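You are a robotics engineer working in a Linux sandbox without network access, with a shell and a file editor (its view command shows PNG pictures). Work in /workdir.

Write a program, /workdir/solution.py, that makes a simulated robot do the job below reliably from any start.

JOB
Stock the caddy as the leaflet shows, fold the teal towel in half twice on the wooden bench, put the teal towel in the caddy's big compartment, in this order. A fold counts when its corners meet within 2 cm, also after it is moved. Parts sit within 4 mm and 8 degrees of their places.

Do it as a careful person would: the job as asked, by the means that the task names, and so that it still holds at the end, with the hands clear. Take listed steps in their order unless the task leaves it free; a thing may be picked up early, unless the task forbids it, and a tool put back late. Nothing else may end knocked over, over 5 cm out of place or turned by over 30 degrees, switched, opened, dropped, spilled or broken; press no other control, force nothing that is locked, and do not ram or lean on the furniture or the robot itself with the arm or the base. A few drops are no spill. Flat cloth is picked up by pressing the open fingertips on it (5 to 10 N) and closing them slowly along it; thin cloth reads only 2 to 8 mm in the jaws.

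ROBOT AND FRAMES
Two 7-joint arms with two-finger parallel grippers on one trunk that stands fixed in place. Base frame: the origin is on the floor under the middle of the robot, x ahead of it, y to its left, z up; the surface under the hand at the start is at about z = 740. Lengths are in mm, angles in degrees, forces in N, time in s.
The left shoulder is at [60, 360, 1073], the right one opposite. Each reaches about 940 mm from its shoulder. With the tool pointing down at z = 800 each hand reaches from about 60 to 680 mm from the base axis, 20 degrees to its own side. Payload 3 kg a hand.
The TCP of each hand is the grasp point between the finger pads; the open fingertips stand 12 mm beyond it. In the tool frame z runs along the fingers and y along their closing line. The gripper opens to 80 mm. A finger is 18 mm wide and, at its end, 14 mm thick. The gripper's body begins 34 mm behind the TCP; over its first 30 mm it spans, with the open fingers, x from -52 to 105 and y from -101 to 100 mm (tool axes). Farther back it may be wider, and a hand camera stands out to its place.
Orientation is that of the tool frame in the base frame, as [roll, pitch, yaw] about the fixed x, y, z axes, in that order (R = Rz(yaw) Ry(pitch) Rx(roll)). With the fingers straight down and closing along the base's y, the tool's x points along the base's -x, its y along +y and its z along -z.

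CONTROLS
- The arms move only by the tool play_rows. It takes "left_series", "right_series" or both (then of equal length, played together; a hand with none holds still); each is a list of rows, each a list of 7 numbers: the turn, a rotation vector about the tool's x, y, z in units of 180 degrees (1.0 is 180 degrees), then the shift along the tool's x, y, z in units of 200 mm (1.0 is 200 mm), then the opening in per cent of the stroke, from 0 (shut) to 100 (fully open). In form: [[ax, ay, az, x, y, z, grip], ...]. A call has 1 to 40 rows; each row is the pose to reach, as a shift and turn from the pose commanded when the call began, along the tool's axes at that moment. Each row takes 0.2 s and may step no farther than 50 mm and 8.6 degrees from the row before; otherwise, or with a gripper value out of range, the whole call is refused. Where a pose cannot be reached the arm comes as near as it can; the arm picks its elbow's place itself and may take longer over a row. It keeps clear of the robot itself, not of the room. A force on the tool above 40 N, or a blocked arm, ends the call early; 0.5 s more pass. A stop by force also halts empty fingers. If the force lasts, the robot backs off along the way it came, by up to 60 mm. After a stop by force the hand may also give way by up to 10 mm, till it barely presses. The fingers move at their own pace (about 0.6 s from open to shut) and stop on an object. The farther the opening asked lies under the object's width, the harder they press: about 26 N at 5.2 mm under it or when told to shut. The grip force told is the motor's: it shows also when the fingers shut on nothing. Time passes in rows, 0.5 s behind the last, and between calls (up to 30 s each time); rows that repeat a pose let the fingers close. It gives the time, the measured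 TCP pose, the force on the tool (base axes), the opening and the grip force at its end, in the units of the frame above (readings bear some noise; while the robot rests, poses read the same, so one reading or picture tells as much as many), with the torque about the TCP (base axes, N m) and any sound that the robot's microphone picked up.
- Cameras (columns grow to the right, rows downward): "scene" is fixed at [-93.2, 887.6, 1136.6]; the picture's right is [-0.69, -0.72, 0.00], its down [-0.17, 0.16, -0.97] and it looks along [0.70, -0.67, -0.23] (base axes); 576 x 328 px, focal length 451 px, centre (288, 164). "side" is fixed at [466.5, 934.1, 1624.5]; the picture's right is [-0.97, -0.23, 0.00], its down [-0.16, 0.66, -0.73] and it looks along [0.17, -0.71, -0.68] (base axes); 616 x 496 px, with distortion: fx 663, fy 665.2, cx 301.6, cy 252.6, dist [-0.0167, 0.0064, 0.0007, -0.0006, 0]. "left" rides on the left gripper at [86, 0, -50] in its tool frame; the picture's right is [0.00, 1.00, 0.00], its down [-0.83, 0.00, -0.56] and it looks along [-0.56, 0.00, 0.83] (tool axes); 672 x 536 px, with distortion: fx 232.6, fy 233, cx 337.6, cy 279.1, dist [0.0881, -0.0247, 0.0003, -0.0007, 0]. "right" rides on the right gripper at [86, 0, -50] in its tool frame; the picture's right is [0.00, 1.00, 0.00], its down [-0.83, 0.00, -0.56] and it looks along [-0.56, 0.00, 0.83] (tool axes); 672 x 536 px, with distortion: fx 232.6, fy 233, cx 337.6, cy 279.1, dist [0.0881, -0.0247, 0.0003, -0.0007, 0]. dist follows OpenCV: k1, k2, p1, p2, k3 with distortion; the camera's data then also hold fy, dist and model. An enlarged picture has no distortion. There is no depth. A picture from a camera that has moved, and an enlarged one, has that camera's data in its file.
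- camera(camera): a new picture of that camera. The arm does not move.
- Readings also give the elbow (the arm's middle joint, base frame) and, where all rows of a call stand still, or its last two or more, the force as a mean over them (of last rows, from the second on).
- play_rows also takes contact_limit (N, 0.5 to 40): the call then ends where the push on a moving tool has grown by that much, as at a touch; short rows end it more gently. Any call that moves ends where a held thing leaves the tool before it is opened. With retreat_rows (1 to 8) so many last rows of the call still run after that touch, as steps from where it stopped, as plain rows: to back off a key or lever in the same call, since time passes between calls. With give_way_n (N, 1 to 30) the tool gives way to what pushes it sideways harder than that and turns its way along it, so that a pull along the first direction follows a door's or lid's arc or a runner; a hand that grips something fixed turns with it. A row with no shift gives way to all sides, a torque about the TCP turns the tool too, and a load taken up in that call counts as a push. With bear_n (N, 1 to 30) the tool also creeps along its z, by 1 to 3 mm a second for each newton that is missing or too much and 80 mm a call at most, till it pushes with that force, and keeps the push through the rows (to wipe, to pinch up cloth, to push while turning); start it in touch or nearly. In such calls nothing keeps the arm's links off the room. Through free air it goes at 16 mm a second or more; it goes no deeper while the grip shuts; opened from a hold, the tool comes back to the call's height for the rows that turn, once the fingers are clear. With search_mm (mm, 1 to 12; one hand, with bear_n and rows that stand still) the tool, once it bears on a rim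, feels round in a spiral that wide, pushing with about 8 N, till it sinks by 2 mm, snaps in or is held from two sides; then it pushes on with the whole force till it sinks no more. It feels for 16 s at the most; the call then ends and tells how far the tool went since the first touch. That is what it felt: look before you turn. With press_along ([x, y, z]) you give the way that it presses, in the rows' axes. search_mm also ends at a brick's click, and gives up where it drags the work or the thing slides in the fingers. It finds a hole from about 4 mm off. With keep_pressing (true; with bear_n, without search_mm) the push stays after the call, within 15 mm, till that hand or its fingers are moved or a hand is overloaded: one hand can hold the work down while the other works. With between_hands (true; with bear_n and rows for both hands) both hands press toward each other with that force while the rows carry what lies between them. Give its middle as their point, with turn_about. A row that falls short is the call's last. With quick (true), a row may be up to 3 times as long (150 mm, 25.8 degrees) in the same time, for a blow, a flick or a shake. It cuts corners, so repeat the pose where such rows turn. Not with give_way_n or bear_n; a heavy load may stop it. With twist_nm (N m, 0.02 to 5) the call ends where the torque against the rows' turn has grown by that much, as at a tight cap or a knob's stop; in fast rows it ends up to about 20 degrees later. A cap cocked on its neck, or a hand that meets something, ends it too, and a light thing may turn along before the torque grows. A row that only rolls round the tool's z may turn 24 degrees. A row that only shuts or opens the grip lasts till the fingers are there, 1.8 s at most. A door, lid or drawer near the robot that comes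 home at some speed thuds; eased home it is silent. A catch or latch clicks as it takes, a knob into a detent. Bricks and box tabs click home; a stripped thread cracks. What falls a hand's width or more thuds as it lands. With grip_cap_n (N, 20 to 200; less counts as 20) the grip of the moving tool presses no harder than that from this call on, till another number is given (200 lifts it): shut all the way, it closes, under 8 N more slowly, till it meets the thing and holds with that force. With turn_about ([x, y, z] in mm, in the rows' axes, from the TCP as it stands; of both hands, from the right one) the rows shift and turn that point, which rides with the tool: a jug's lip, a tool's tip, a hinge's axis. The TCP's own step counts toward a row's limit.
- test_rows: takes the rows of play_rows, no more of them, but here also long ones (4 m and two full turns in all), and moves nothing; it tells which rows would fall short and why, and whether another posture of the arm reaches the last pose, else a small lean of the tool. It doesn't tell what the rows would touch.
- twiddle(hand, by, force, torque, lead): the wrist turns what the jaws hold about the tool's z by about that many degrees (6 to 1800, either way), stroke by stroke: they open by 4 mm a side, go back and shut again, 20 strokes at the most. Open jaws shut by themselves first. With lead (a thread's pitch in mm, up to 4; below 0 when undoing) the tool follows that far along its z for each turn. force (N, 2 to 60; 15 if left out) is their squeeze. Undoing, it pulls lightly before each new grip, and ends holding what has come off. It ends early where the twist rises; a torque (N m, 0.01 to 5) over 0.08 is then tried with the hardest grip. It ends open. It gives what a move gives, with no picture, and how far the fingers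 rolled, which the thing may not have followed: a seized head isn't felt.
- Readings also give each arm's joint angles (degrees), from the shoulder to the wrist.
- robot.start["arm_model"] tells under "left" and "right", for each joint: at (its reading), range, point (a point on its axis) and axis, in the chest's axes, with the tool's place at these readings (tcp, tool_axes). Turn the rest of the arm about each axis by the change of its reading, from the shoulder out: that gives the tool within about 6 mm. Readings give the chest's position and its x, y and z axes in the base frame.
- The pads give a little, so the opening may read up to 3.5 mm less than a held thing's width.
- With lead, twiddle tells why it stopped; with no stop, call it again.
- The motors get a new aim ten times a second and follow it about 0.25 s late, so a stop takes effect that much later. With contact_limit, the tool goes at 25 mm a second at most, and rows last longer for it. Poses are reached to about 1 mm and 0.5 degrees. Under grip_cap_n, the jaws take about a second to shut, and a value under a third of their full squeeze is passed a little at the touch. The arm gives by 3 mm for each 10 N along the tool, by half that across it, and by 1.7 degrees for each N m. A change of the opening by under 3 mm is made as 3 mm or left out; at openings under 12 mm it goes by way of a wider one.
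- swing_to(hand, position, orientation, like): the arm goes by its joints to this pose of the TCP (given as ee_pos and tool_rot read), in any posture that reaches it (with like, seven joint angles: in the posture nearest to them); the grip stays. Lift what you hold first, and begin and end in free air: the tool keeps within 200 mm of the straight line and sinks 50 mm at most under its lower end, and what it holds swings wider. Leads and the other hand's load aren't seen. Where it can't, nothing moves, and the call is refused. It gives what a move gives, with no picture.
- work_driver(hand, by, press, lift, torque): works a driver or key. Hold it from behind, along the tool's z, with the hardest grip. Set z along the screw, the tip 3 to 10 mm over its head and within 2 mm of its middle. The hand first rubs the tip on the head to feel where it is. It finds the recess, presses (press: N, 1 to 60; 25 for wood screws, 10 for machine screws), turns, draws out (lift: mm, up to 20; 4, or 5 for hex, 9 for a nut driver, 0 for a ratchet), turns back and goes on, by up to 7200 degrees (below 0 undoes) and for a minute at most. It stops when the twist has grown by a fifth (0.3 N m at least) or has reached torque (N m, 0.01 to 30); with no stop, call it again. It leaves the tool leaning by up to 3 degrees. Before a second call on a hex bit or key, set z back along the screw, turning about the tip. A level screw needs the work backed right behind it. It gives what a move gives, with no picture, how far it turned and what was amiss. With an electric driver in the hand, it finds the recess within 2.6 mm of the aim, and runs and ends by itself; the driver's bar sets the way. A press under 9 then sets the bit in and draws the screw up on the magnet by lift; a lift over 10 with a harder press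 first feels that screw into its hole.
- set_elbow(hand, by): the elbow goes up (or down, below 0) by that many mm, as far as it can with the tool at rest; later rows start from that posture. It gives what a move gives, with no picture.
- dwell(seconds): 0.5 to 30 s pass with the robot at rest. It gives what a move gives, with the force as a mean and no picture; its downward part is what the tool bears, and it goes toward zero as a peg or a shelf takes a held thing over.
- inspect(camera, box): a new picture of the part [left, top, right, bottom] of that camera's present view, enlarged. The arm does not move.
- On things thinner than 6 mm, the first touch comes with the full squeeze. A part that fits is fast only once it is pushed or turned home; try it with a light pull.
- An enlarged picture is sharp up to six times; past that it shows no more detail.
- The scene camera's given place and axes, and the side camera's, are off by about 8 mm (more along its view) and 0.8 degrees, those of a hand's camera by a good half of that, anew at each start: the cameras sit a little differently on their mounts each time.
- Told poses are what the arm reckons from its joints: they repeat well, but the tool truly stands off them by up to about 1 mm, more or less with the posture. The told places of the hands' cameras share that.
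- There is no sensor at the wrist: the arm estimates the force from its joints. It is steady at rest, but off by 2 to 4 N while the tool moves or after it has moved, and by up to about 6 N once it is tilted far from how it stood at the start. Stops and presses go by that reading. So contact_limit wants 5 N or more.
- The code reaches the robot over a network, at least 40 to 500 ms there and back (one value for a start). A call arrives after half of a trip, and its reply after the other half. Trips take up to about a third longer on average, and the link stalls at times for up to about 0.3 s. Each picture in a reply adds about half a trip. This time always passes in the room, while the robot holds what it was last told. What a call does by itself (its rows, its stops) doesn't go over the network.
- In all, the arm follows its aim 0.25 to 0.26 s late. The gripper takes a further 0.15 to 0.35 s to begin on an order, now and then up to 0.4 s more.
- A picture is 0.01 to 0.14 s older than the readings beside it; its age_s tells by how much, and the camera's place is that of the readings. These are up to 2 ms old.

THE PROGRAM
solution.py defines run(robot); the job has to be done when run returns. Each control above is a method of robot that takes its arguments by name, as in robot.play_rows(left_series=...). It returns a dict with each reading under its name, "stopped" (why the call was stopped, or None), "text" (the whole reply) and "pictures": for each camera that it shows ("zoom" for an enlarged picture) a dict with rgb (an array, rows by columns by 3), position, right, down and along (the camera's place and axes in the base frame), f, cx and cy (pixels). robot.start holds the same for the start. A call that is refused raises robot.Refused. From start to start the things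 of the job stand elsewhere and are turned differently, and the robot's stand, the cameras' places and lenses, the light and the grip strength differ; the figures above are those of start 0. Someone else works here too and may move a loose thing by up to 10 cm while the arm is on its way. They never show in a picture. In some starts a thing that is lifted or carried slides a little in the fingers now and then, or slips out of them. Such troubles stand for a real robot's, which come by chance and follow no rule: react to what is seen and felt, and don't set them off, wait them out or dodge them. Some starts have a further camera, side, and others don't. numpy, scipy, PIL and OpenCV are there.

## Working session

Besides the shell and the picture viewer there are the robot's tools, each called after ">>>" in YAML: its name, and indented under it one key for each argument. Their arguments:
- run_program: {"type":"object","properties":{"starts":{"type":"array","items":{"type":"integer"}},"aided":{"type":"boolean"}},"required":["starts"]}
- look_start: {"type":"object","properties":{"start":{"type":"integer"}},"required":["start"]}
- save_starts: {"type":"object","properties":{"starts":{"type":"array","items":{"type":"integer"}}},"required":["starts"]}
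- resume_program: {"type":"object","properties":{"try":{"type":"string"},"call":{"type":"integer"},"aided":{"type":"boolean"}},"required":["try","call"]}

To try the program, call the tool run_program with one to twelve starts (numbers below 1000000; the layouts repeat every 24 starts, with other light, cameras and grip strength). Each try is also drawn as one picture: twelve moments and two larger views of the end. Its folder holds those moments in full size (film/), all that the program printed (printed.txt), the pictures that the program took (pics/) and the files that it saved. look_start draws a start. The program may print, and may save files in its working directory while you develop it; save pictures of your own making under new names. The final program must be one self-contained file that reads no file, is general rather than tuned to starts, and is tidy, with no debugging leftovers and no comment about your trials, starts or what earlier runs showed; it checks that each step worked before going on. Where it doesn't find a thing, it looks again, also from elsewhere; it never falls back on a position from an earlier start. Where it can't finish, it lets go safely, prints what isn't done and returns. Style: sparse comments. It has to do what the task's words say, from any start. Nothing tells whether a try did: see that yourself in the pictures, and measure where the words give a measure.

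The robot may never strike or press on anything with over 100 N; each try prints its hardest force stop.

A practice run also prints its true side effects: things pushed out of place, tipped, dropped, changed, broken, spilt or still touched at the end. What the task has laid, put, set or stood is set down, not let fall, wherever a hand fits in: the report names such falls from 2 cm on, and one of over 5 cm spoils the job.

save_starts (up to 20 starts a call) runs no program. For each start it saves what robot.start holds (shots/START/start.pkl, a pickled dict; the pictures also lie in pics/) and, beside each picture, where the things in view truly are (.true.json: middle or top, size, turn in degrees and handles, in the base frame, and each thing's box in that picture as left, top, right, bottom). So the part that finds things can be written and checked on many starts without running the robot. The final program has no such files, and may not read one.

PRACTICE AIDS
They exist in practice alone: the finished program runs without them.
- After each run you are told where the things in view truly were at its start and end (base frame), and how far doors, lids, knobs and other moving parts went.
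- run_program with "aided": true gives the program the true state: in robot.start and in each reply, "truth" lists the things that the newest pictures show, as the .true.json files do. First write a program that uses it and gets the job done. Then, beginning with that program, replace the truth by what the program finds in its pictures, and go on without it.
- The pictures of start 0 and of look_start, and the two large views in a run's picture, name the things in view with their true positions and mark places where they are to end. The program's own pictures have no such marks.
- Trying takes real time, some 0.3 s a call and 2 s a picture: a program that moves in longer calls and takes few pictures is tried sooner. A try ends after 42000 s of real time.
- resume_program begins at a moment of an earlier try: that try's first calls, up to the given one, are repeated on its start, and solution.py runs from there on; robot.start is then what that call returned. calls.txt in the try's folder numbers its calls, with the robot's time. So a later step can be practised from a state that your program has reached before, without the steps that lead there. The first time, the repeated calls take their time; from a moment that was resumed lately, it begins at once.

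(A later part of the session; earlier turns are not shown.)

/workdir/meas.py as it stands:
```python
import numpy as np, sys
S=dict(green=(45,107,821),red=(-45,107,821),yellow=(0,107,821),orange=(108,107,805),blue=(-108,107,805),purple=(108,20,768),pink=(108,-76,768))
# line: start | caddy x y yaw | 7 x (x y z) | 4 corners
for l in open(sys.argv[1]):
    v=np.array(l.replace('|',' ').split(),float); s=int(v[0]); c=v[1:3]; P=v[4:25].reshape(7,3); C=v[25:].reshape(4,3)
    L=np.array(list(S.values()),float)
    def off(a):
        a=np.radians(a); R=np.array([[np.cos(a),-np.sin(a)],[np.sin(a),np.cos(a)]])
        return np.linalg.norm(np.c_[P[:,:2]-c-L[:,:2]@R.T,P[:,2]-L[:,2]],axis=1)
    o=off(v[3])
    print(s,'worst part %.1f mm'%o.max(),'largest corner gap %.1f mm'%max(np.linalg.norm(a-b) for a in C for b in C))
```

>>> run_program:
  starts: [1032,1033,1034,1035,1036,1037,1038,1039,1040,1041,1042,1043]
  aided: false

```text
start 1032: the program ran to its end; ended at 529 s after 289 calls; force stops 0; side effects: none; picture: runs/080_start1032/film.png
truly, at the start (base frame, mm): grey caddy middle [726.0, 94.0, 762.0], turned -110.0 degrees; green brush middle [652.0, 425.0, 758.0], turned -90.0 degrees; red brush middle [652.0, 385.0, 758.0], turned -90.0 degrees; yellow brush middle [652.0, 345.0, 758.0], turned -90.0 degrees; orange bottle middle [858.0, 419.0, 805.0], turned -90.0 degrees; blue bottle middle [858.0, 351.0, 805.0], turned -90.0 degrees; purple jar middle [784.0, 349.0, 768.0], turned -90.0 degrees; pink jar middle [784.0, 421.0, 768.0], turned -90.0 degrees; teal towel middle [691.0, -304.0, 759.0], its own corners [[695.0, -267.0, 742.0], [781.0, -342.0, 741.0], [719.0, -344.0, 783.0], [552.0, -250.0, 741.0]], 34% lying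 open; wooden bench top [930.0, 150.0, 740.0], turned -90.0 degrees; caddy's big compartment top [712.0, 136.0, 744.0], turned -110.0 degrees; white drying tray middle [730.0, 385.0, 749.0], turned -90.0 degrees
truly, at the end (base frame, mm): grey caddy middle [691.0, 96.0, 762.0], turned -110.0 degrees; green brush middle [776.0, 18.0, 821.0], turned -142.0 degrees; red brush middle [806.0, 102.0, 821.0], turned -127.0 degrees; yellow brush middle [792.0, 59.0, 821.0], turned -157.0 degrees; orange bottle middle [755.0, -42.0, 805.0], turned -124.0 degrees; blue bottle middle [829.0, 161.0, 805.0], turned -130.0 degrees; purple jar middle [673.0, -12.0, 768.0], turned -76.0 degrees; pink jar middle [582.0, 21.0, 768.0], turned -146.0 degrees; teal towel middle [663.0, 126.0, 748.0], its own corners [[616.0, 211.0, 745.0], [615.0, 213.0, 750.0], [618.0, 216.0, 749.0], [623.0, 214.0, 745.0]], 28% lying open; wooden bench top [930.0, 150.0, 740.0], turned -90.0 degrees; caddy's big compartment top [677.0, 138.0, 744.0], turned -110.0 degrees; white drying tray middle [730.0, 385.0, 749.0], turned -90.0 degrees; caddy leaflet middle [1059.0, 86.0, 873.0], turned -90.0 degrees
Done: the caddy is stocked, and the towel lies folded in its big compartment.

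start 1033: the program ran to its end; ended at 651 s after 322 calls; force stops 0; side effects: none; picture: runs/080_start1033/film.png
truly, at the start (base frame, mm): grey caddy middle [780.0, 45.0, 762.0], turned -123.0 degrees; green brush middle [702.0, 375.0, 758.0], turned -90.0 degrees; red brush middle [702.0, 335.0, 758.0], turned -90.0 degrees; yellow brush middle [702.0, 295.0, 758.0], turned -90.0 degrees; orange bottle middle [876.0, 518.0, 801.0], turned 46.0 degrees; blue bottle middle [908.0, 301.0, 805.0], turned -90.0 degrees; purple jar middle [834.0, 299.0, 768.0], turned -90.0 degrees; pink jar middle [834.0, 371.0, 768.0], turned -90.0 degrees; teal towel middle [733.0, -300.0, 762.0], its own corners [[749.0, -280.0, 741.0], [816.0, -365.0, 744.0], [764.0, -330.0, 788.0], [599.0, -251.0, 741.0]], 29% lying open; wooden bench top [980.0, 100.0, 740.0], turned -90.0 degrees; caddy's big compartment top [776.0, 89.0, 744.0], turned -123.0 degrees; white drying tray middle [780.0, 335.0, 749.0], turned -90.0 degrees
truly, at the end (base frame, mm): grey caddy middle [758.0, 46.0, 762.0], turned -123.0 degrees; green brush middle [823.0, -49.0, 821.0], turned -137.0 degrees; red brush middle [873.0, 27.0, 821.0], turned -132.0 degrees; yellow brush middle [848.0, -12.0, 821.0], turned -124.0 degrees; orange bottle middle [790.0, -101.0, 805.0], turned 29.0 degrees; blue bottle middle [905.0, 79.0, 805.0], turned -104.0 degrees; purple jar middle [716.0, -56.0, 768.0], turned -80.0 degrees; pink jar middle [637.0, -3.0, 768.0], turned -158.0 degrees; teal towel middle [744.0, 88.0, 748.0], its own corners [[724.0, 185.0, 748.0], [722.0, 185.0, 747.0], [709.0, 181.0, 745.0], [724.0, 180.0, 752.0]], 28% lying open; wooden bench top [980.0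, 100.0, 740.0], turned -90.0 degrees; caddy's big compartment top [753.0, 91.0, 744.0], turned -123.0 degrees; white drying tray middle [780.0, 333.0, 749.0], turned -90.0 degrees; caddy leaflet middle [1128.0, 117.0, 873.0], turned -93.0 degrees
Done: the caddy is stocked, and the towel lies folded in its big compartment.

start 1034: the program ran to its end; ended at 511 s after 295 calls; force stops 0; side effects: none; picture: runs/080_start1034/film.png
truly, at the start (base frame, mm): grey caddy middle [802.0, 132.0, 762.0], turned -92.0 degrees; green brush middle [702.0, 425.0, 758.0], turned -90.0 degrees; red brush middle [702.0, 385.0, 758.0], turned -90.0 degrees; yellow brush middle [702.0, 345.0, 758.0], turned -90.0 degrees; orange bottle middle [901.0, 475.0, 801.0], turned -121.0 degrees; blue bottle middle [908.0, 351.0, 805.0], turned -90.0 degrees; purple jar middle [834.0, 349.0, 768.0], turned -90.0 degrees; pink jar middle [834.0, 421.0, 768.0], turned -90.0 degrees; teal towel middle [701.0, -235.0, 761.0], its own corners [[719.0, -247.0, 741.0], [729.0, -325.0, 741.0], [712.0, -287.0, 778.0], [614.0, -123.0, 741.0]], 31% lying open; wooden bench top [980.0, 150.0, 740.0], turned -90.0 degrees; caddy's big compartment top [776.0, 168.0, 744.0], turned -92.0 degrees; white drying tray middle [780.0, 385.0, 749.0], turned -90.0 degrees
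truly, at the end (base frame, mm): grey caddy middle [783.0, 133.0, 762.0], turned -92.0 degrees; green brush middle [888.0, 84.0, 821.0], turned -136.0 degrees; red brush middle [891.0, 173.0, 821.0], turned -120.0 degrees; yellow brush middle [891.0, 129.0, 821.0], turned -141.0 degrees; orange bottle middle [887.0, 20.0, 805.0], turned -88.0 degrees; blue bottle middle [894.0, 237.0, 805.0], turned -133.0 degrees; purple jar middle [800.0, 25.0, 768.0], turned -51.0 degrees; pink jar middle [703.0, 27.0, 768.0], turned -122.0 degrees; teal towel middle [753.0, 156.0, 748.0], its own corners [[682.0, 226.0, 749.0], [686.0, 231.0, 748.0], [688.0, 229.0, 746.0], [689.0, 222.0, 745.0]], 27% lying open; wooden bench top [980.0, 150.0, 740.0], turned -90.0 degrees; caddy's big compartment top [757.0, 169.0, 744.0], turned -92.0 degrees; white drying tray middle [780.0, 385.0, 749.0], turned -90.0 degrees; caddy leaflet middle [1078.0, 202.0, 873.0], turned -87.0 degrees
Done: the caddy is stocked, and the towel lies folded in its big compartment.

start 1035: the program ran to its end; ended at 493 s after 264 calls; force stops 0; side effects: none; picture: runs/080_start1035/film.png
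truly, at the start (base frame, mm): grey caddy middle [744.0, 43.0, 762.0], turned 105.0 degrees; green brush middle [652.0, 375.0, 758.0], turned -90.0 degrees; red brush middle [652.0, 335.0, 758.0], turned -90.0 degrees; yellow brush middle [652.0, 295.0, 758.0], turned -90.0 degrees; orange bottle middle [860.0, 420.0, 801.0], turned -21.0 degrees; blue bottle middle [846.0, 293.0, 805.0], turned 167.0 degrees; purple jar middle [784.0, 299.0, 768.0], turned -90.0 degrees; pink jar middle [784.0, 371.0, 768.0], turned -90.0 degrees; teal towel middle [671.0, -364.0, 758.0], its own corners [[691.0, -338.0, 741.0], [737.0, -435.0, 741.0], [688.0, -403.0, 791.0], [577.0, -264.0, 741.0]], 29% lying open; wooden bench top [930.0, 100.0, 740.0], turned -90.0 degrees; caddy's big compartment top [780.0, 16.0, 744.0], turned 105.0 degrees; white drying tray middle [730.0, 334.0, 749.0], turned -90.0 degrees
truly, at the end (base frame, mm): grey caddy middle [744.0, 43.0, 762.0], turned 105.0 degrees; green brush middle [629.0, 58.0, 821.0], turned -84.0 degrees; red brush middle [652.0, -28.0, 821.0], turned 153.0 degrees; yellow brush middle [641.0, 15.0, 821.0], turned -86.0 degrees; orange bottle middle [613.0, 118.0, 805.0], turned -48.0 degrees; blue bottle middle [669.0, -88.0, 805.0], turned 122.0 degrees; purple jar middle [696.0, 143.0, 768.0], turned -149.0 degrees; pink jar middle [790.0, 167.0, 768.0], turned -124.0 degrees; teal towel middle [773.0, 35.0, 748.0], its own corners [[857.0, -10.0, 745.0], [862.0, -6.0, 750.0], [858.0, -19.0, 751.0], [853.0, -15.0, 746.0]], 28% lying open; wooden bench top [930.0, 100.0, 740.0], turned -90.0 degrees; caddy's big compartment top [780.0, 16.0, 744.0], turned 105.0 degrees; caddy leaflet middle [1032.0, 83.0, 873.0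], turned -88.0 degrees; white drying tray middle [730.0, 335.0, 749.0], turned -90.0 degrees
Done: the caddy is stocked, and the towel lies folded in its big compartment.

start 1036: the program ran to its end; ended at 577 s after 277 calls; force stops 0; side effects: none; picture: runs/080_start1036/film.png
truly, at the start (base frame, mm): grey caddy middle [724.0, 17.0, 762.0], turned 84.0 degrees; green brush middle [652.0, 375.0, 758.0], turned -90.0 degrees; red brush middle [652.0, 335.0, 758.0], turned -90.0 degrees; yellow brush middle [652.0, 295.0, 758.0], turned -90.0 degrees; orange bottle middle [858.0, 369.0, 805.0], turned -90.0 degrees; blue bottle middle [840.0, 314.0, 805.0], turned 94.0 degrees; purple jar middle [784.0, 299.0, 768.0], turned -90.0 degrees; pink jar middle [784.0, 371.0, 768.0], turned -90.0 degrees; teal towel middle [694.0, -329.0, 760.0], its own corners [[721.0, -332.0, 741.0], [739.0, -429.0, 741.0], [687.0, -382.0, 781.0], [625.0, -211.0, 741.0]], 31% lying open; wooden bench top [930.0, 100.0, 740.0], turned -90.0 degrees; caddy's big compartment top [749.0, -21.0, 744.0], turned 84.0 degrees; white drying tray middle [730.0, 335.0, 749.0], turned -90.0 degrees
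truly, at the end (base frame, mm): grey caddy middle [723.0, 18.0, 762.0], turned 84.0 degrees; green brush middle [621.0, 74.0, 821.0], turned -144.0 degrees; red brush middle [611.0, -15.0, 821.0], turned 109.0 degrees; yellow brush middle [616.0, 29.0, 821.0], turned -148.0 degrees; orange bottle middle [628.0, 137.0, 805.0], turned -116.0 degrees; blue bottle middle [605.0, -78.0, 805.0], turned 96.0 degrees; purple jar middle [715.0, 127.0, 768.0], turned -168.0 degrees; pink jar middle [811.0, 118.0, 768.0], turned -144.0 degrees; teal towel middle [751.0, -7.0, 748.0], its own corners [[820.0, -78.0, 750.0], [812.0, -87.0, 748.0], [813.0, -87.0, 746.0], [811.0, -77.0, 745.0]], 28% lying open; wooden bench top [930.0, 100.0, 740.0], turned -90.0 degrees; caddy's big compartment top [747.0, -20.0, 744.0], turned 84.0 degrees; white drying tray middle [730.0, 334.0, 749.0], turned -90.0 degrees; caddy leaflet middle [1053.0, 152.0, 873.0], turned -98.0 degrees
Done: the caddy is stocked, and the towel lies folded in its big compartment.

start 1037: the program ran to its end; ended at 615 s after 370 calls; force stops 0; side effects: none; picture: runs/080_start1037/film.png
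truly, at the start (base frame, mm): grey caddy middle [735.0, -21.0, 762.0], turned -162.0 degrees; green brush middle [652.0, 275.0, 758.0], turned -90.0 degrees; red brush middle [652.0, 235.0, 758.0], turned -90.0 degrees; yellow brush middle [652.0, 195.0, 758.0], turned -90.0 degrees; orange bottle middle [821.0, 391.0, 801.0], turned 63.0 degrees; blue bottle middle [858.0, 201.0, 805.0], turned -90.0 degrees; purple jar middle [784.0, 199.0, 768.0], turned -90.0 degrees; pink jar middle [784.0, 271.0, 768.0], turned -90.0 degrees; teal towel middle [710.0, -462.0, 763.0], its own corners [[725.0, -443.0, 741.0], [760.0, -536.0, 741.0], [735.0, -498.0, 793.0], [600.0, -396.0, 741.0]], 26% lying open; wooden bench top [930.0, 0.0, 740.0], turned -90.0 degrees; caddy's big compartment top [759.0, 17.0, 744.0], turned -162.0 degrees; white drying tray middle [730.0, 235.0, 749.0], turned -90.0 degrees
truly, at the end (base frame, mm): grey caddy middle [716.0, -19.0, 762.0], turned -162.0 degrees; green brush middle [707.0, -135.0, 821.0], turned -163.0 degrees; red brush middle [792.0, -106.0, 821.0], turned -146.0 degrees; yellow brush middle [749.0, -120.0, 821.0], turned -152.0 degrees; orange bottle middle [646.0, -155.0, 805.0], turned -8.0 degrees; blue bottle middle [851.0, -88.0, 805.0], turned -128.0 degrees; purple jar middle [619.0, -72.0, 768.0], turned -70.0 degrees; pink jar middle [590.0, 18.0, 768.0], turned 163.0 degrees; teal towel middle [727.0, 18.0, 748.0], its own corners [[786.0, 97.0, 750.0], [793.0, 92.0, 748.0], [792.0, 92.0, 747.0], [788.0, 91.0, 745.0]], 28% lying open; wooden bench top [930.0, 0.0, 740.0], turned -90.0 degrees; caddy's big compartment top [740.0, 18.0, 744.0], turned -162.0 degrees; white drying tray middle [730.0, 236.0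, 749.0], turned -90.0 degrees; caddy leaflet middle [1045.0, 12.0, 873.0], turned -88.0 degrees
Done: the caddy is stocked, and the towel lies folded in its big compartment.

start 1038: the program ran to its end; ended at 629 s after 286 calls; force stops 0; side effects: none; picture: runs/080_start1038/film.png
truly, at the start (base frame, mm): grey caddy middle [701.0, 140.0, 762.0], turned -90.0 degrees; green brush middle [652.0, 425.0, 758.0], turned -90.0 degrees; red brush middle [652.0, 385.0, 758.0], turned -90.0 degrees; yellow brush middle [652.0, 345.0, 758.0], turned -90.0 degrees; orange bottle middle [828.0, 550.0, 801.0], turned 118.0 degrees; blue bottle middle [858.0, 351.0, 805.0], turned -90.0 degrees; purple jar middle [784.0, 349.0, 768.0], turned -90.0 degrees; pink jar middle [784.0, 421.0, 768.0], turned -90.0 degrees; teal towel middle [737.0, -293.0, 761.0], its own corners [[758.0, -289.0, 741.0], [810.0, -362.0, 741.0], [766.0, -322.0, 794.0], [628.0, -208.0, 741.0]], 30% lying open; wooden bench top [930.0, 150.0, 740.0], turned -90.0 degrees; caddy's big compartment top [673.0, 176.0, 744.0], turned -90.0 degrees; white drying tray middle [730.0, 385.0, 749.0], turned -90.0 degrees
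truly, at the end (base frame, mm): grey caddy middle [701.0, 141.0, 762.0], turned -90.0 degrees; green brush middle [807.0, 96.0, 821.0], turned -136.0 degrees; red brush middle [807.0, 185.0, 821.0], turned -121.0 degrees; yellow brush middle [807.0, 140.0, 821.0], turned -143.0 degrees; orange bottle middle [808.0, 31.0, 805.0], turned 53.0 degrees; blue bottle middle [808.0, 249.0, 805.0], turned -115.0 degrees; purple jar middle [719.0, 32.0, 768.0], turned -59.0 degrees; pink jar middle [624.0, 33.0, 768.0], turned -125.0 degrees; teal towel middle [670.0, 166.0, 748.0], its own corners [[599.0, 235.0, 750.0], [604.0, 242.0, 748.0], [606.0, 242.0, 746.0], [605.0, 232.0, 745.0]], 27% lying open; wooden bench top [930.0, 150.0, 740.0], turned -90.0 degrees; caddy's big compartment top [673.0, 176.0, 744.0], turned -90.0 degrees; white drying tray middle [730.0, 385.0, 749.0], turned -90.0 degrees; caddy leaflet middle [1066.0, 165.0, 873.0], turned -87.0 degrees
Done: the caddy is stocked, and the towel lies folded in its big compartment.

start 1039: the program ran to its end; ended at 657 s after 350 calls; force stops 0; side effects: none; picture: runs/080_start1039/film.png
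truly, at the start (base frame, mm): grey caddy middle [733.0, 38.0, 762.0], turned 27.0 degrees; green brush middle [652.0, 375.0, 758.0], turned -90.0 degrees; red brush middle [652.0, 335.0, 758.0], turned -90.0 degrees; yellow brush middle [652.0, 295.0, 758.0], turned -90.0 degrees; orange bottle middle [858.0, 369.0, 805.0], turned -90.0 degrees; blue bottle middle [843.0, 291.0, 805.0], turned 85.0 degrees; purple jar middle [784.0, 299.0, 768.0], turned -90.0 degrees; pink jar middle [784.0, 371.0, 768.0], turned -90.0 degrees; teal towel middle [748.0, -288.0, 762.0], its own corners [[769.0, -292.0, 741.0], [812.0, -361.0, 741.0], [767.0, -331.0, 794.0], [670.0, -170.0, 741.0]], 31% lying open; wooden bench top [930.0, 100.0, 740.0], turned -90.0 degrees; caddy's big compartment top [714.0, -2.0, 744.0], turned 27.0 degrees; white drying tray middle [730.0, 335.0, 749.0], turned -90.0 degrees
truly, at the end (base frame, mm): grey caddy middle [714.0, 37.0, 762.0], turned 26.0 degrees; green brush middle [707.0, 153.0, 821.0], turned 171.0 degrees; red brush middle [626.0, 114.0, 821.0], turned -149.0 degrees; yellow brush middle [667.0, 134.0, 821.0], turned -147.0 degrees; orange bottle middle [764.0, 182.0, 805.0], turned -175.0 degrees; blue bottle middle [570.0, 86.0, 805.0], turned 26.0 degrees; purple jar middle [801.0, 104.0, 768.0], turned -143.0 degrees; pink jar middle [845.0, 18.0, 768.0], turned -48.0 degrees; teal towel middle [683.0, -12.0, 748.0], its own corners [[679.0, 85.0, 750.0], [692.0, 84.0, 749.0], [686.0, 87.0, 747.0], [685.0, 84.0, 745.0]], 27% lying open; wooden bench top [930.0, 100.0, 740.0], turned -90.0 degrees; caddy's big compartment top [695.0, -3.0, 744.0], turned 26.0 degrees; white drying tray middle [730.0, 335.0, 749.0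], turned -90.0 degrees; caddy leaflet middle [1044.0, 26.0, 873.0], turned -89.0 degrees
Done: the caddy is stocked, and the towel lies folded in its big compartment.

start 1040: the program ran to its end; ended at 248 s after 102 calls; force stops 0; side effects: none; picture: runs/080_start1040/film.png
truly, at the start (base frame, mm): grey caddy middle [713.0, 70.0, 762.0], turned -76.0 degrees; green brush middle [652.0, 375.0, 758.0], turned -90.0 degrees; red brush middle [652.0, 335.0, 758.0], turned -90.0 degrees; yellow brush middle [652.0, 295.0, 758.0], turned -90.0 degrees; orange bottle middle [824.0, 456.0, 801.0], turned 86.0 degrees; blue bottle middle [858.0, 301.0, 805.0], turned -90.0 degrees; purple jar middle [784.0, 299.0, 768.0], turned -90.0 degrees; pink jar middle [784.0, 371.0, 768.0], turned -90.0 degrees; teal towel middle [660.0, -402.0, 759.0], its own corners [[673.0, -369.0, 741.0], [749.0, -450.0, 741.0], [686.0, -431.0, 788.0], [526.0, -356.0, 741.0]], 29% lying open; wooden bench top [930.0, 100.0, 740.0], turned -90.0 degrees; caddy's big compartment top [677.0, 97.0, 744.0], turned -76.0 degrees; white drying tray middle [730.0, 335.0, 749.0], turned -90.0 degrees
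truly, at the end (base frame, mm): grey caddy middle [713.0, 70.0, 762.0], turned -76.0 degrees; green brush middle [828.0, 54.0, 821.0], turned -132.0 degrees; red brush middle [652.0, 335.0, 758.0], turned -90.0 degrees; yellow brush middle [924.0, 82.0, 749.0], turned -137.0 degrees; orange bottle middle [824.0, 456.0, 801.0], turned 86.0 degrees; blue bottle middle [858.0, 301.0, 805.0], turned -90.0 degrees; purple jar middle [784.0, 299.0, 768.0], turned -90.0 degrees; pink jar middle [784.0, 371.0, 768.0], turned -90.0 degrees; teal towel middle [660.0, -402.0, 759.0], its own corners [[673.0, -369.0, 741.0], [749.0, -450.0, 741.0], [686.0, -431.0, 788.0], [526.0, -356.0, 741.0]], 29% lying open; wooden bench top [930.0, 100.0, 740.0], turned -90.0 degrees; caddy's big compartment top [677.0, 97.0, 744.0], turned -76.0 degrees; caddy leaflet middle [1075.0, 37.0, 873.0], turned -80.0 degrees; white drying tray middle [730.0, 335.0, 749.0], turned -90.0 degrees
Not done: the caddy is not stocked; the towel is not folded and put away (the yellow brush is not in its socket).

start 1041: the program ran to its end; ended at 605 s after 341 calls; force stops 0; side effects: none; picture: runs/080_start1041/film.png
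truly, at the start (base frame, mm): grey caddy middle [795.0, 101.0, 762.0], turned -110.0 degrees; green brush middle [702.0, 425.0, 758.0], turned -90.0 degrees; red brush middle [702.0, 385.0, 758.0], turned -90.0 degrees; yellow brush middle [702.0, 345.0, 758.0], turned -90.0 degrees; orange bottle middle [916.0, 526.0, 801.0], turned 66.0 degrees; blue bottle middle [908.0, 351.0, 805.0], turned -90.0 degrees; purple jar middle [834.0, 349.0, 768.0], turned -90.0 degrees; pink jar middle [834.0, 421.0, 768.0], turned -90.0 degrees; teal towel middle [753.0, -281.0, 761.0], its own corners [[775.0, -280.0, 741.0], [816.0, -344.0, 756.0], [765.0, -334.0, 781.0], [689.0, -170.0, 741.0]], 28% lying open; wooden bench top [980.0, 150.0, 740.0], turned -90.0 degrees; caddy's big compartment top [780.0, 144.0, 744.0], turned -110.0 degrees; white drying tray middle [780.0, 385.0, 749.0], turned -90.0 degrees
truly, at the end (base frame, mm): grey caddy middle [757.0, 102.0, 762.0], turned -110.0 degrees; green brush middle [843.0, 25.0, 821.0], turned -127.0 degrees; red brush middle [873.0, 109.0, 821.0], turned -125.0 degrees; yellow brush middle [858.0, 66.0, 821.0], turned -110.0 degrees; orange bottle middle [821.0, -35.0, 805.0], turned -99.0 degrees; blue bottle middle [894.0, 169.0, 805.0], turned -135.0 degrees; purple jar middle [740.0, -7.0, 768.0], turned -82.0 degrees; pink jar middle [650.0, 27.0, 768.0], turned -139.0 degrees; teal towel middle [734.0, 133.0, 748.0], its own corners [[685.0, 215.0, 745.0], [683.0, 218.0, 749.0], [687.0, 222.0, 748.0], [687.0, 218.0, 746.0]], 27% lying open; wooden bench top [980.0, 150.0, 740.0], turned -90.0 degrees; caddy's big compartment top [743.0, 145.0, 744.0], turned -110.0 degrees; white drying tray middle [780.0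, 385.0, 749.0], turned -90.0 degrees
Done: the caddy is stocked, and the towel lies folded in its big compartment.

start 1042: the program ran to its end; ended at 519 s after 278 calls; force stops 0; side effects: none; picture: runs/080_start1042/film.png
truly, at the start (base frame, mm): grey caddy middle [720.0, 27.0, 762.0], turned -13.0 degrees; green brush middle [652.0, 325.0, 758.0], turned -90.0 degrees; red brush middle [652.0, 285.0, 758.0], turned -90.0 degrees; yellow brush middle [652.0, 245.0, 758.0], turned -90.0 degrees; orange bottle middle [878.0, 401.0, 801.0], turned -143.0 degrees; blue bottle middle [841.0, 241.0, 805.0], turned -167.0 degrees; purple jar middle [784.0, 249.0, 768.0], turned -90.0 degrees; pink jar middle [784.0, 321.0, 768.0], turned -90.0 degrees; teal towel middle [743.0, -430.0, 759.0], its own corners [[762.0, -428.0, 741.0], [805.0, -503.0, 741.0], [770.0, -460.0, 794.0], [636.0, -333.0, 741.0]], 30% lying open; wooden bench top [930.0, 50.0, 740.0], turned -90.0 degrees; caddy's big compartment top [679.0, 7.0, 744.0], turned -13.0 degrees
truly, at the end (base frame, mm): grey caddy middle [698.0, 27.0, 762.0], turned -14.0 degrees; green brush middle [768.0, 121.0, 821.0], turned -145.0 degrees; red brush middle [680.0, 143.0, 821.0], turned -146.0 degrees; yellow brush middle [724.0, 132.0, 821.0], turned -136.0 degrees; orange bottle middle [828.0, 104.0, 805.0], turned -156.0 degrees; blue bottle middle [619.0, 158.0, 805.0], turned -159.0 degrees; purple jar middle [807.0, 21.0, 768.0], turned 47.0 degrees; pink jar middle [785.0, -72.0, 768.0], turned -19.0 degrees; teal towel middle [641.0, 10.0, 748.0], its own corners [[724.0, 63.0, 745.0], [725.0, 51.0, 750.0], [732.0, 52.0, 749.0], [728.0, 55.0, 745.0]],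 28% lying open; wooden bench top [930.0, 50.0, 740.0], turned -90.0 degrees; caddy's big compartment top [657.0, 9.0, 744.0], turned -14.0 degrees; white drying tray middle [730.0, 284.0, 749.0], turned -90.0 degrees; caddy leaflet middle [1029.0, 60.0, 873.0], turned -92.0 degrees
Done: the caddy is stocked, and the towel lies folded in its big compartment.

start 1043: the program ran to its end; ended at 769 s after 357 calls; force stops 0; side effects: none; picture: runs/080_start1043/film.png
truly, at the start (base frame, mm): grey caddy middle [736.0, -32.0, 762.0], turned 68.0 degrees; green brush middle [652.0, 325.0, 758.0], turned -90.0 degrees; red brush middle [652.0, 285.0, 758.0], turned -90.0 degrees; yellow brush middle [652.0, 245.0, 758.0], turned -90.0 degrees; orange bottle middle [880.0, 420.0, 801.0], turned 165.0 degrees; blue bottle middle [859.0, 260.0, 805.0], turned -90.0 degrees; purple jar middle [784.0, 249.0, 768.0], turned -90.0 degrees; pink jar middle [784.0, 321.0, 768.0], turned -90.0 degrees; teal towel middle [685.0, -424.0, 759.0], its own corners [[706.0, -407.0, 741.0], [684.0, -513.0, 741.0], [671.0, -486.0, 798.0], [614.0, -301.0, 741.0]], 28% lying open; wooden bench top [930.0, 50.0, 740.0], turned -90.0 degrees; caddy's big compartment top [749.0, -75.0, 744.0], turned 68.0 degrees
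truly, at the end (base frame, mm): grey caddy middle [736.0, -32.0, 762.0], turned 68.0 degrees; green brush middle [654.0, 50.0, 821.0], turned -163.0 degrees; red brush middle [620.0, -34.0, 821.0], turned -133.0 degrees; yellow brush middle [637.0, 9.0, 821.0], turned -166.0 degrees; orange bottle middle [678.0, 107.0, 805.0], turned 130.0 degrees; blue bottle middle [596.0, -91.0, 805.0], turned -35.0 degrees; purple jar middle [758.0, 76.0, 768.0], turned -75.0 degrees; pink jar middle [848.0, 40.0, 768.0], turned -47.0 degrees; teal towel middle [743.0, -88.0, 748.0], its own corners [[681.0, -12.0, 746.0], [685.0, -11.0, 751.0], [688.0, -9.0, 749.0], [684.0, -12.0, 747.0]], 27% lying open; wooden bench top [930.0, 50.0, 740.0], turned -90.0 degrees; caddy's big compartment top [749.0, -75.0, 744.0], turned 68.0 degrees; white drying tray middle [730.0, 285.0, 749.0], turned -90.0 degrees
Done: the caddy is stocked, and the towel lies folded in its big compartment.
```

```bash
cd /workdir && cat > m080.txt <<'E'
1032|691 96 -110|776 18 821 806 102 821 792 59 821 755 -42 805 829 161 805 673 -12 768 582 21 768|616 211 745 615 213 750 618 216 749 623 214 745
1033|758 46 -123|823 -49 821 873 27 821 848 -12 821 790 -101 805 905 79 805 716 -56 768 637 -3 768|724 185 748 722 185 747 709 181 745 724 180 752
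1034|783 133 -92|888 84 821 891 173 821 891 129 821 887 20 805 894 237 805 800 25 768 703 27 768|682 226 749 686 231 748 688 229 746 689 222 745
1035|744 43 105|629 58 821 652 -28 821 641 15 821 613 118 805 669 -88 805 696 143 768 790 167 768|857 -10 745 862 -6 750 858 -19 751 853 -15 746
1036|723 18 84|621 74 821 611 -15 821 616 29 821 628 137 805 605 -78 805 715 127 768 811 118 768|820 -78 750 812 -87 748 813 -87 746 811 -77 745
1037|716 -19 -162|707 -135 821 792 -106 821 749 -120 821 646 -155 805 851 -88 805 619 -72 768 590 18 768|786 97 750 793 92 748 792 92 747 788 91 745
1038|701 141 -90|807 96 821 807 185 821 807 140 821 808 31 805 808 249 805 719 32 768 624 33 768|599 235 750 604 242 748 606 242 746 605 232 745
1039|714 37 26|707 153 821 626 114 821 667 134 821 764 182 805 570 86 805 801 104 768 845 18 768|679 85 750 692 84 749 686 87 747 685 84 745
1041|757 102 -110|843 25 821 873 109 821 858 66 821 821 -35 805 894 169 805 740 -7 768 650 27 768|685 215 745 683 218 749 687 222 748 687 218 746
1042|698 27 -14|768 121 821 680 143 821 724 132 821 828 104 805 619 158 805 807 21 768 785 -72 768|724 63 745 725 51 750 732 52 749 728 55 745
1043|736 -32 68|654 50 821 620 -34 821 637 9 821 678 107 805 596 -91 805 758 76 768 848 40 768|681 -12 746 685 -11 751 688 -9 749 684 -12 747
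E
python3 meas.py m080.txt; cat runs/080_start1040/calls.txt | sed -n 30,110p | cut -c1-170; ls runs/080_start1040/pics | tr '\n' ' '
```

```text
1032 worst part 1.0 mm largest corner gap 9.5 mm
1033 worst part 2.1 mm largest corner gap 16.6 mm
1034 worst part 1.6 mm largest corner gap 9.9 mm
1035 worst part 1.7 mm largest corner gap 13.6 mm
1036 worst part 1.2 mm largest corner gap 12.2 mm
1037 worst part 1.9 mm largest corner gap 8.8 mm
1038 worst part 2.2 mm largest corner gap 10.7 mm
1039 worst part 2.1 mm largest corner gap 13.1 mm
1041 worst part 2.2 mm largest corner gap 7.9 mm
1042 worst part 1.3 mm largest corner gap 14.2 mm
1043 worst part 1.4 mm largest corner gap 8.2 mm
30 70.6 s play_rows
31 71.1 s camera
32 72.6 s play_rows
33 75.9 s play_rows
34 77.7 s play_rows
35 78.0 s camera
36 79.4 s test_rows
37 85.6 s play_rows
38 86.0 s camera
39 88.7 s play_rows
40 91.4 s play_rows
41 91.8 s camera
42 94.5 s play_rows
43 96.1 s play_rows
44 97.8 s play_rows
45 101.4 s play_rows
46 101.8 s camera
47 102.7 s test_rows
48 103.2 s test_rows
49 106.4 s play_rows
50 106.8 s camera
51 108.3 s play_rows
52 111.8 s play_rows
53 113.5 s play_rows
54 113.8 s camera
55 115.2 s test_rows
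56 121.7 s play_rows
57 126.0 s play_rows
58 126.3 s camera
59 130.3 s play_rows
60 132.6 s play_rows
61 133.0 s camera
62 136.8 s play_rows
63 137.2 s camera
64 140.1 s play_rows
65 140.5 s camera
66 143.3 s play_rows
67 143.7 s camera
68 148.6 s play_rows
69 148.9 s camera
70 159.2 s play_rows
71 163.7 s swing_to
72 166.1 s swing_to
73 170.1 s play_rows
74 170.4 s camera
75 174.0 s play_rows
76 175.5 s play_rows
77 175.9 s camera
78 180.3 s play_rows
79 180.7 s camera
80 184.0 s play_rows
81 184.3 s camera
82 188.1 s play_rows
83 188.5 s camera
84 193.4 s play_rows
85 193.7 s camera
86 205.7 s play_rows
87 209.9 s swing_to
88 211.0 s swing_to
89 214.9 s play_rows
90 215.3 s camera
91 219.2 s play_rows
92 220.7 s play_rows
93 221.0 s camera
94 225.0 s play_rows
95 225.4 s camera
96 228.5 s play_rows
97 228.8 s camera
98 231.8 s play_rows
99 232.2 s camera
100 237.1 s play_rows
101 237.4 s camera
102 247.9 s play_rows
000_left.json 000_left.png 000_right.json 000_right.png 000_scene.json 000_scene.png 000_side.json 000_side.png 002_left.json 002_left.png 006_right.json 006_right.png 009_right.json 009_right.png 011_right.json 011_right.png 014_right.json 014_right.png 018_left.json 018_left.png 021_left.json 021_left.png 023_left.json 023_left.png 026_left.json 026_left.png 030_right.json 030_right.png 035_left.json 035_left.png 041_left.json 041_left.png 046_left.json 046_left.png 050_left.json 050_left.png 054_left.json 054_left.png 060_left.json 060_left.png 065_left.json 065_left.png 070_left.json 070_left.png 075_left.json 075_left.png 079_left.json 079_left.png 081_left.json 081_left.png 084_left.json 084_left.png 086_left.json 086_left.png 089_left.json 089_left.png 096_left.json 096_left.png 099_left.json 099_left.png 102_left.json 102_left.png 104_left.json 104_left.png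 106_left.json 106_left.png 109_left.json 109_left.png 115_left.json 115_left.png 119_left.json 119_left.png 121_left.json 121_left.png 123_left.json 123_left.png 126_left.json 126_left.png 128_left.json 128_left.png 
```

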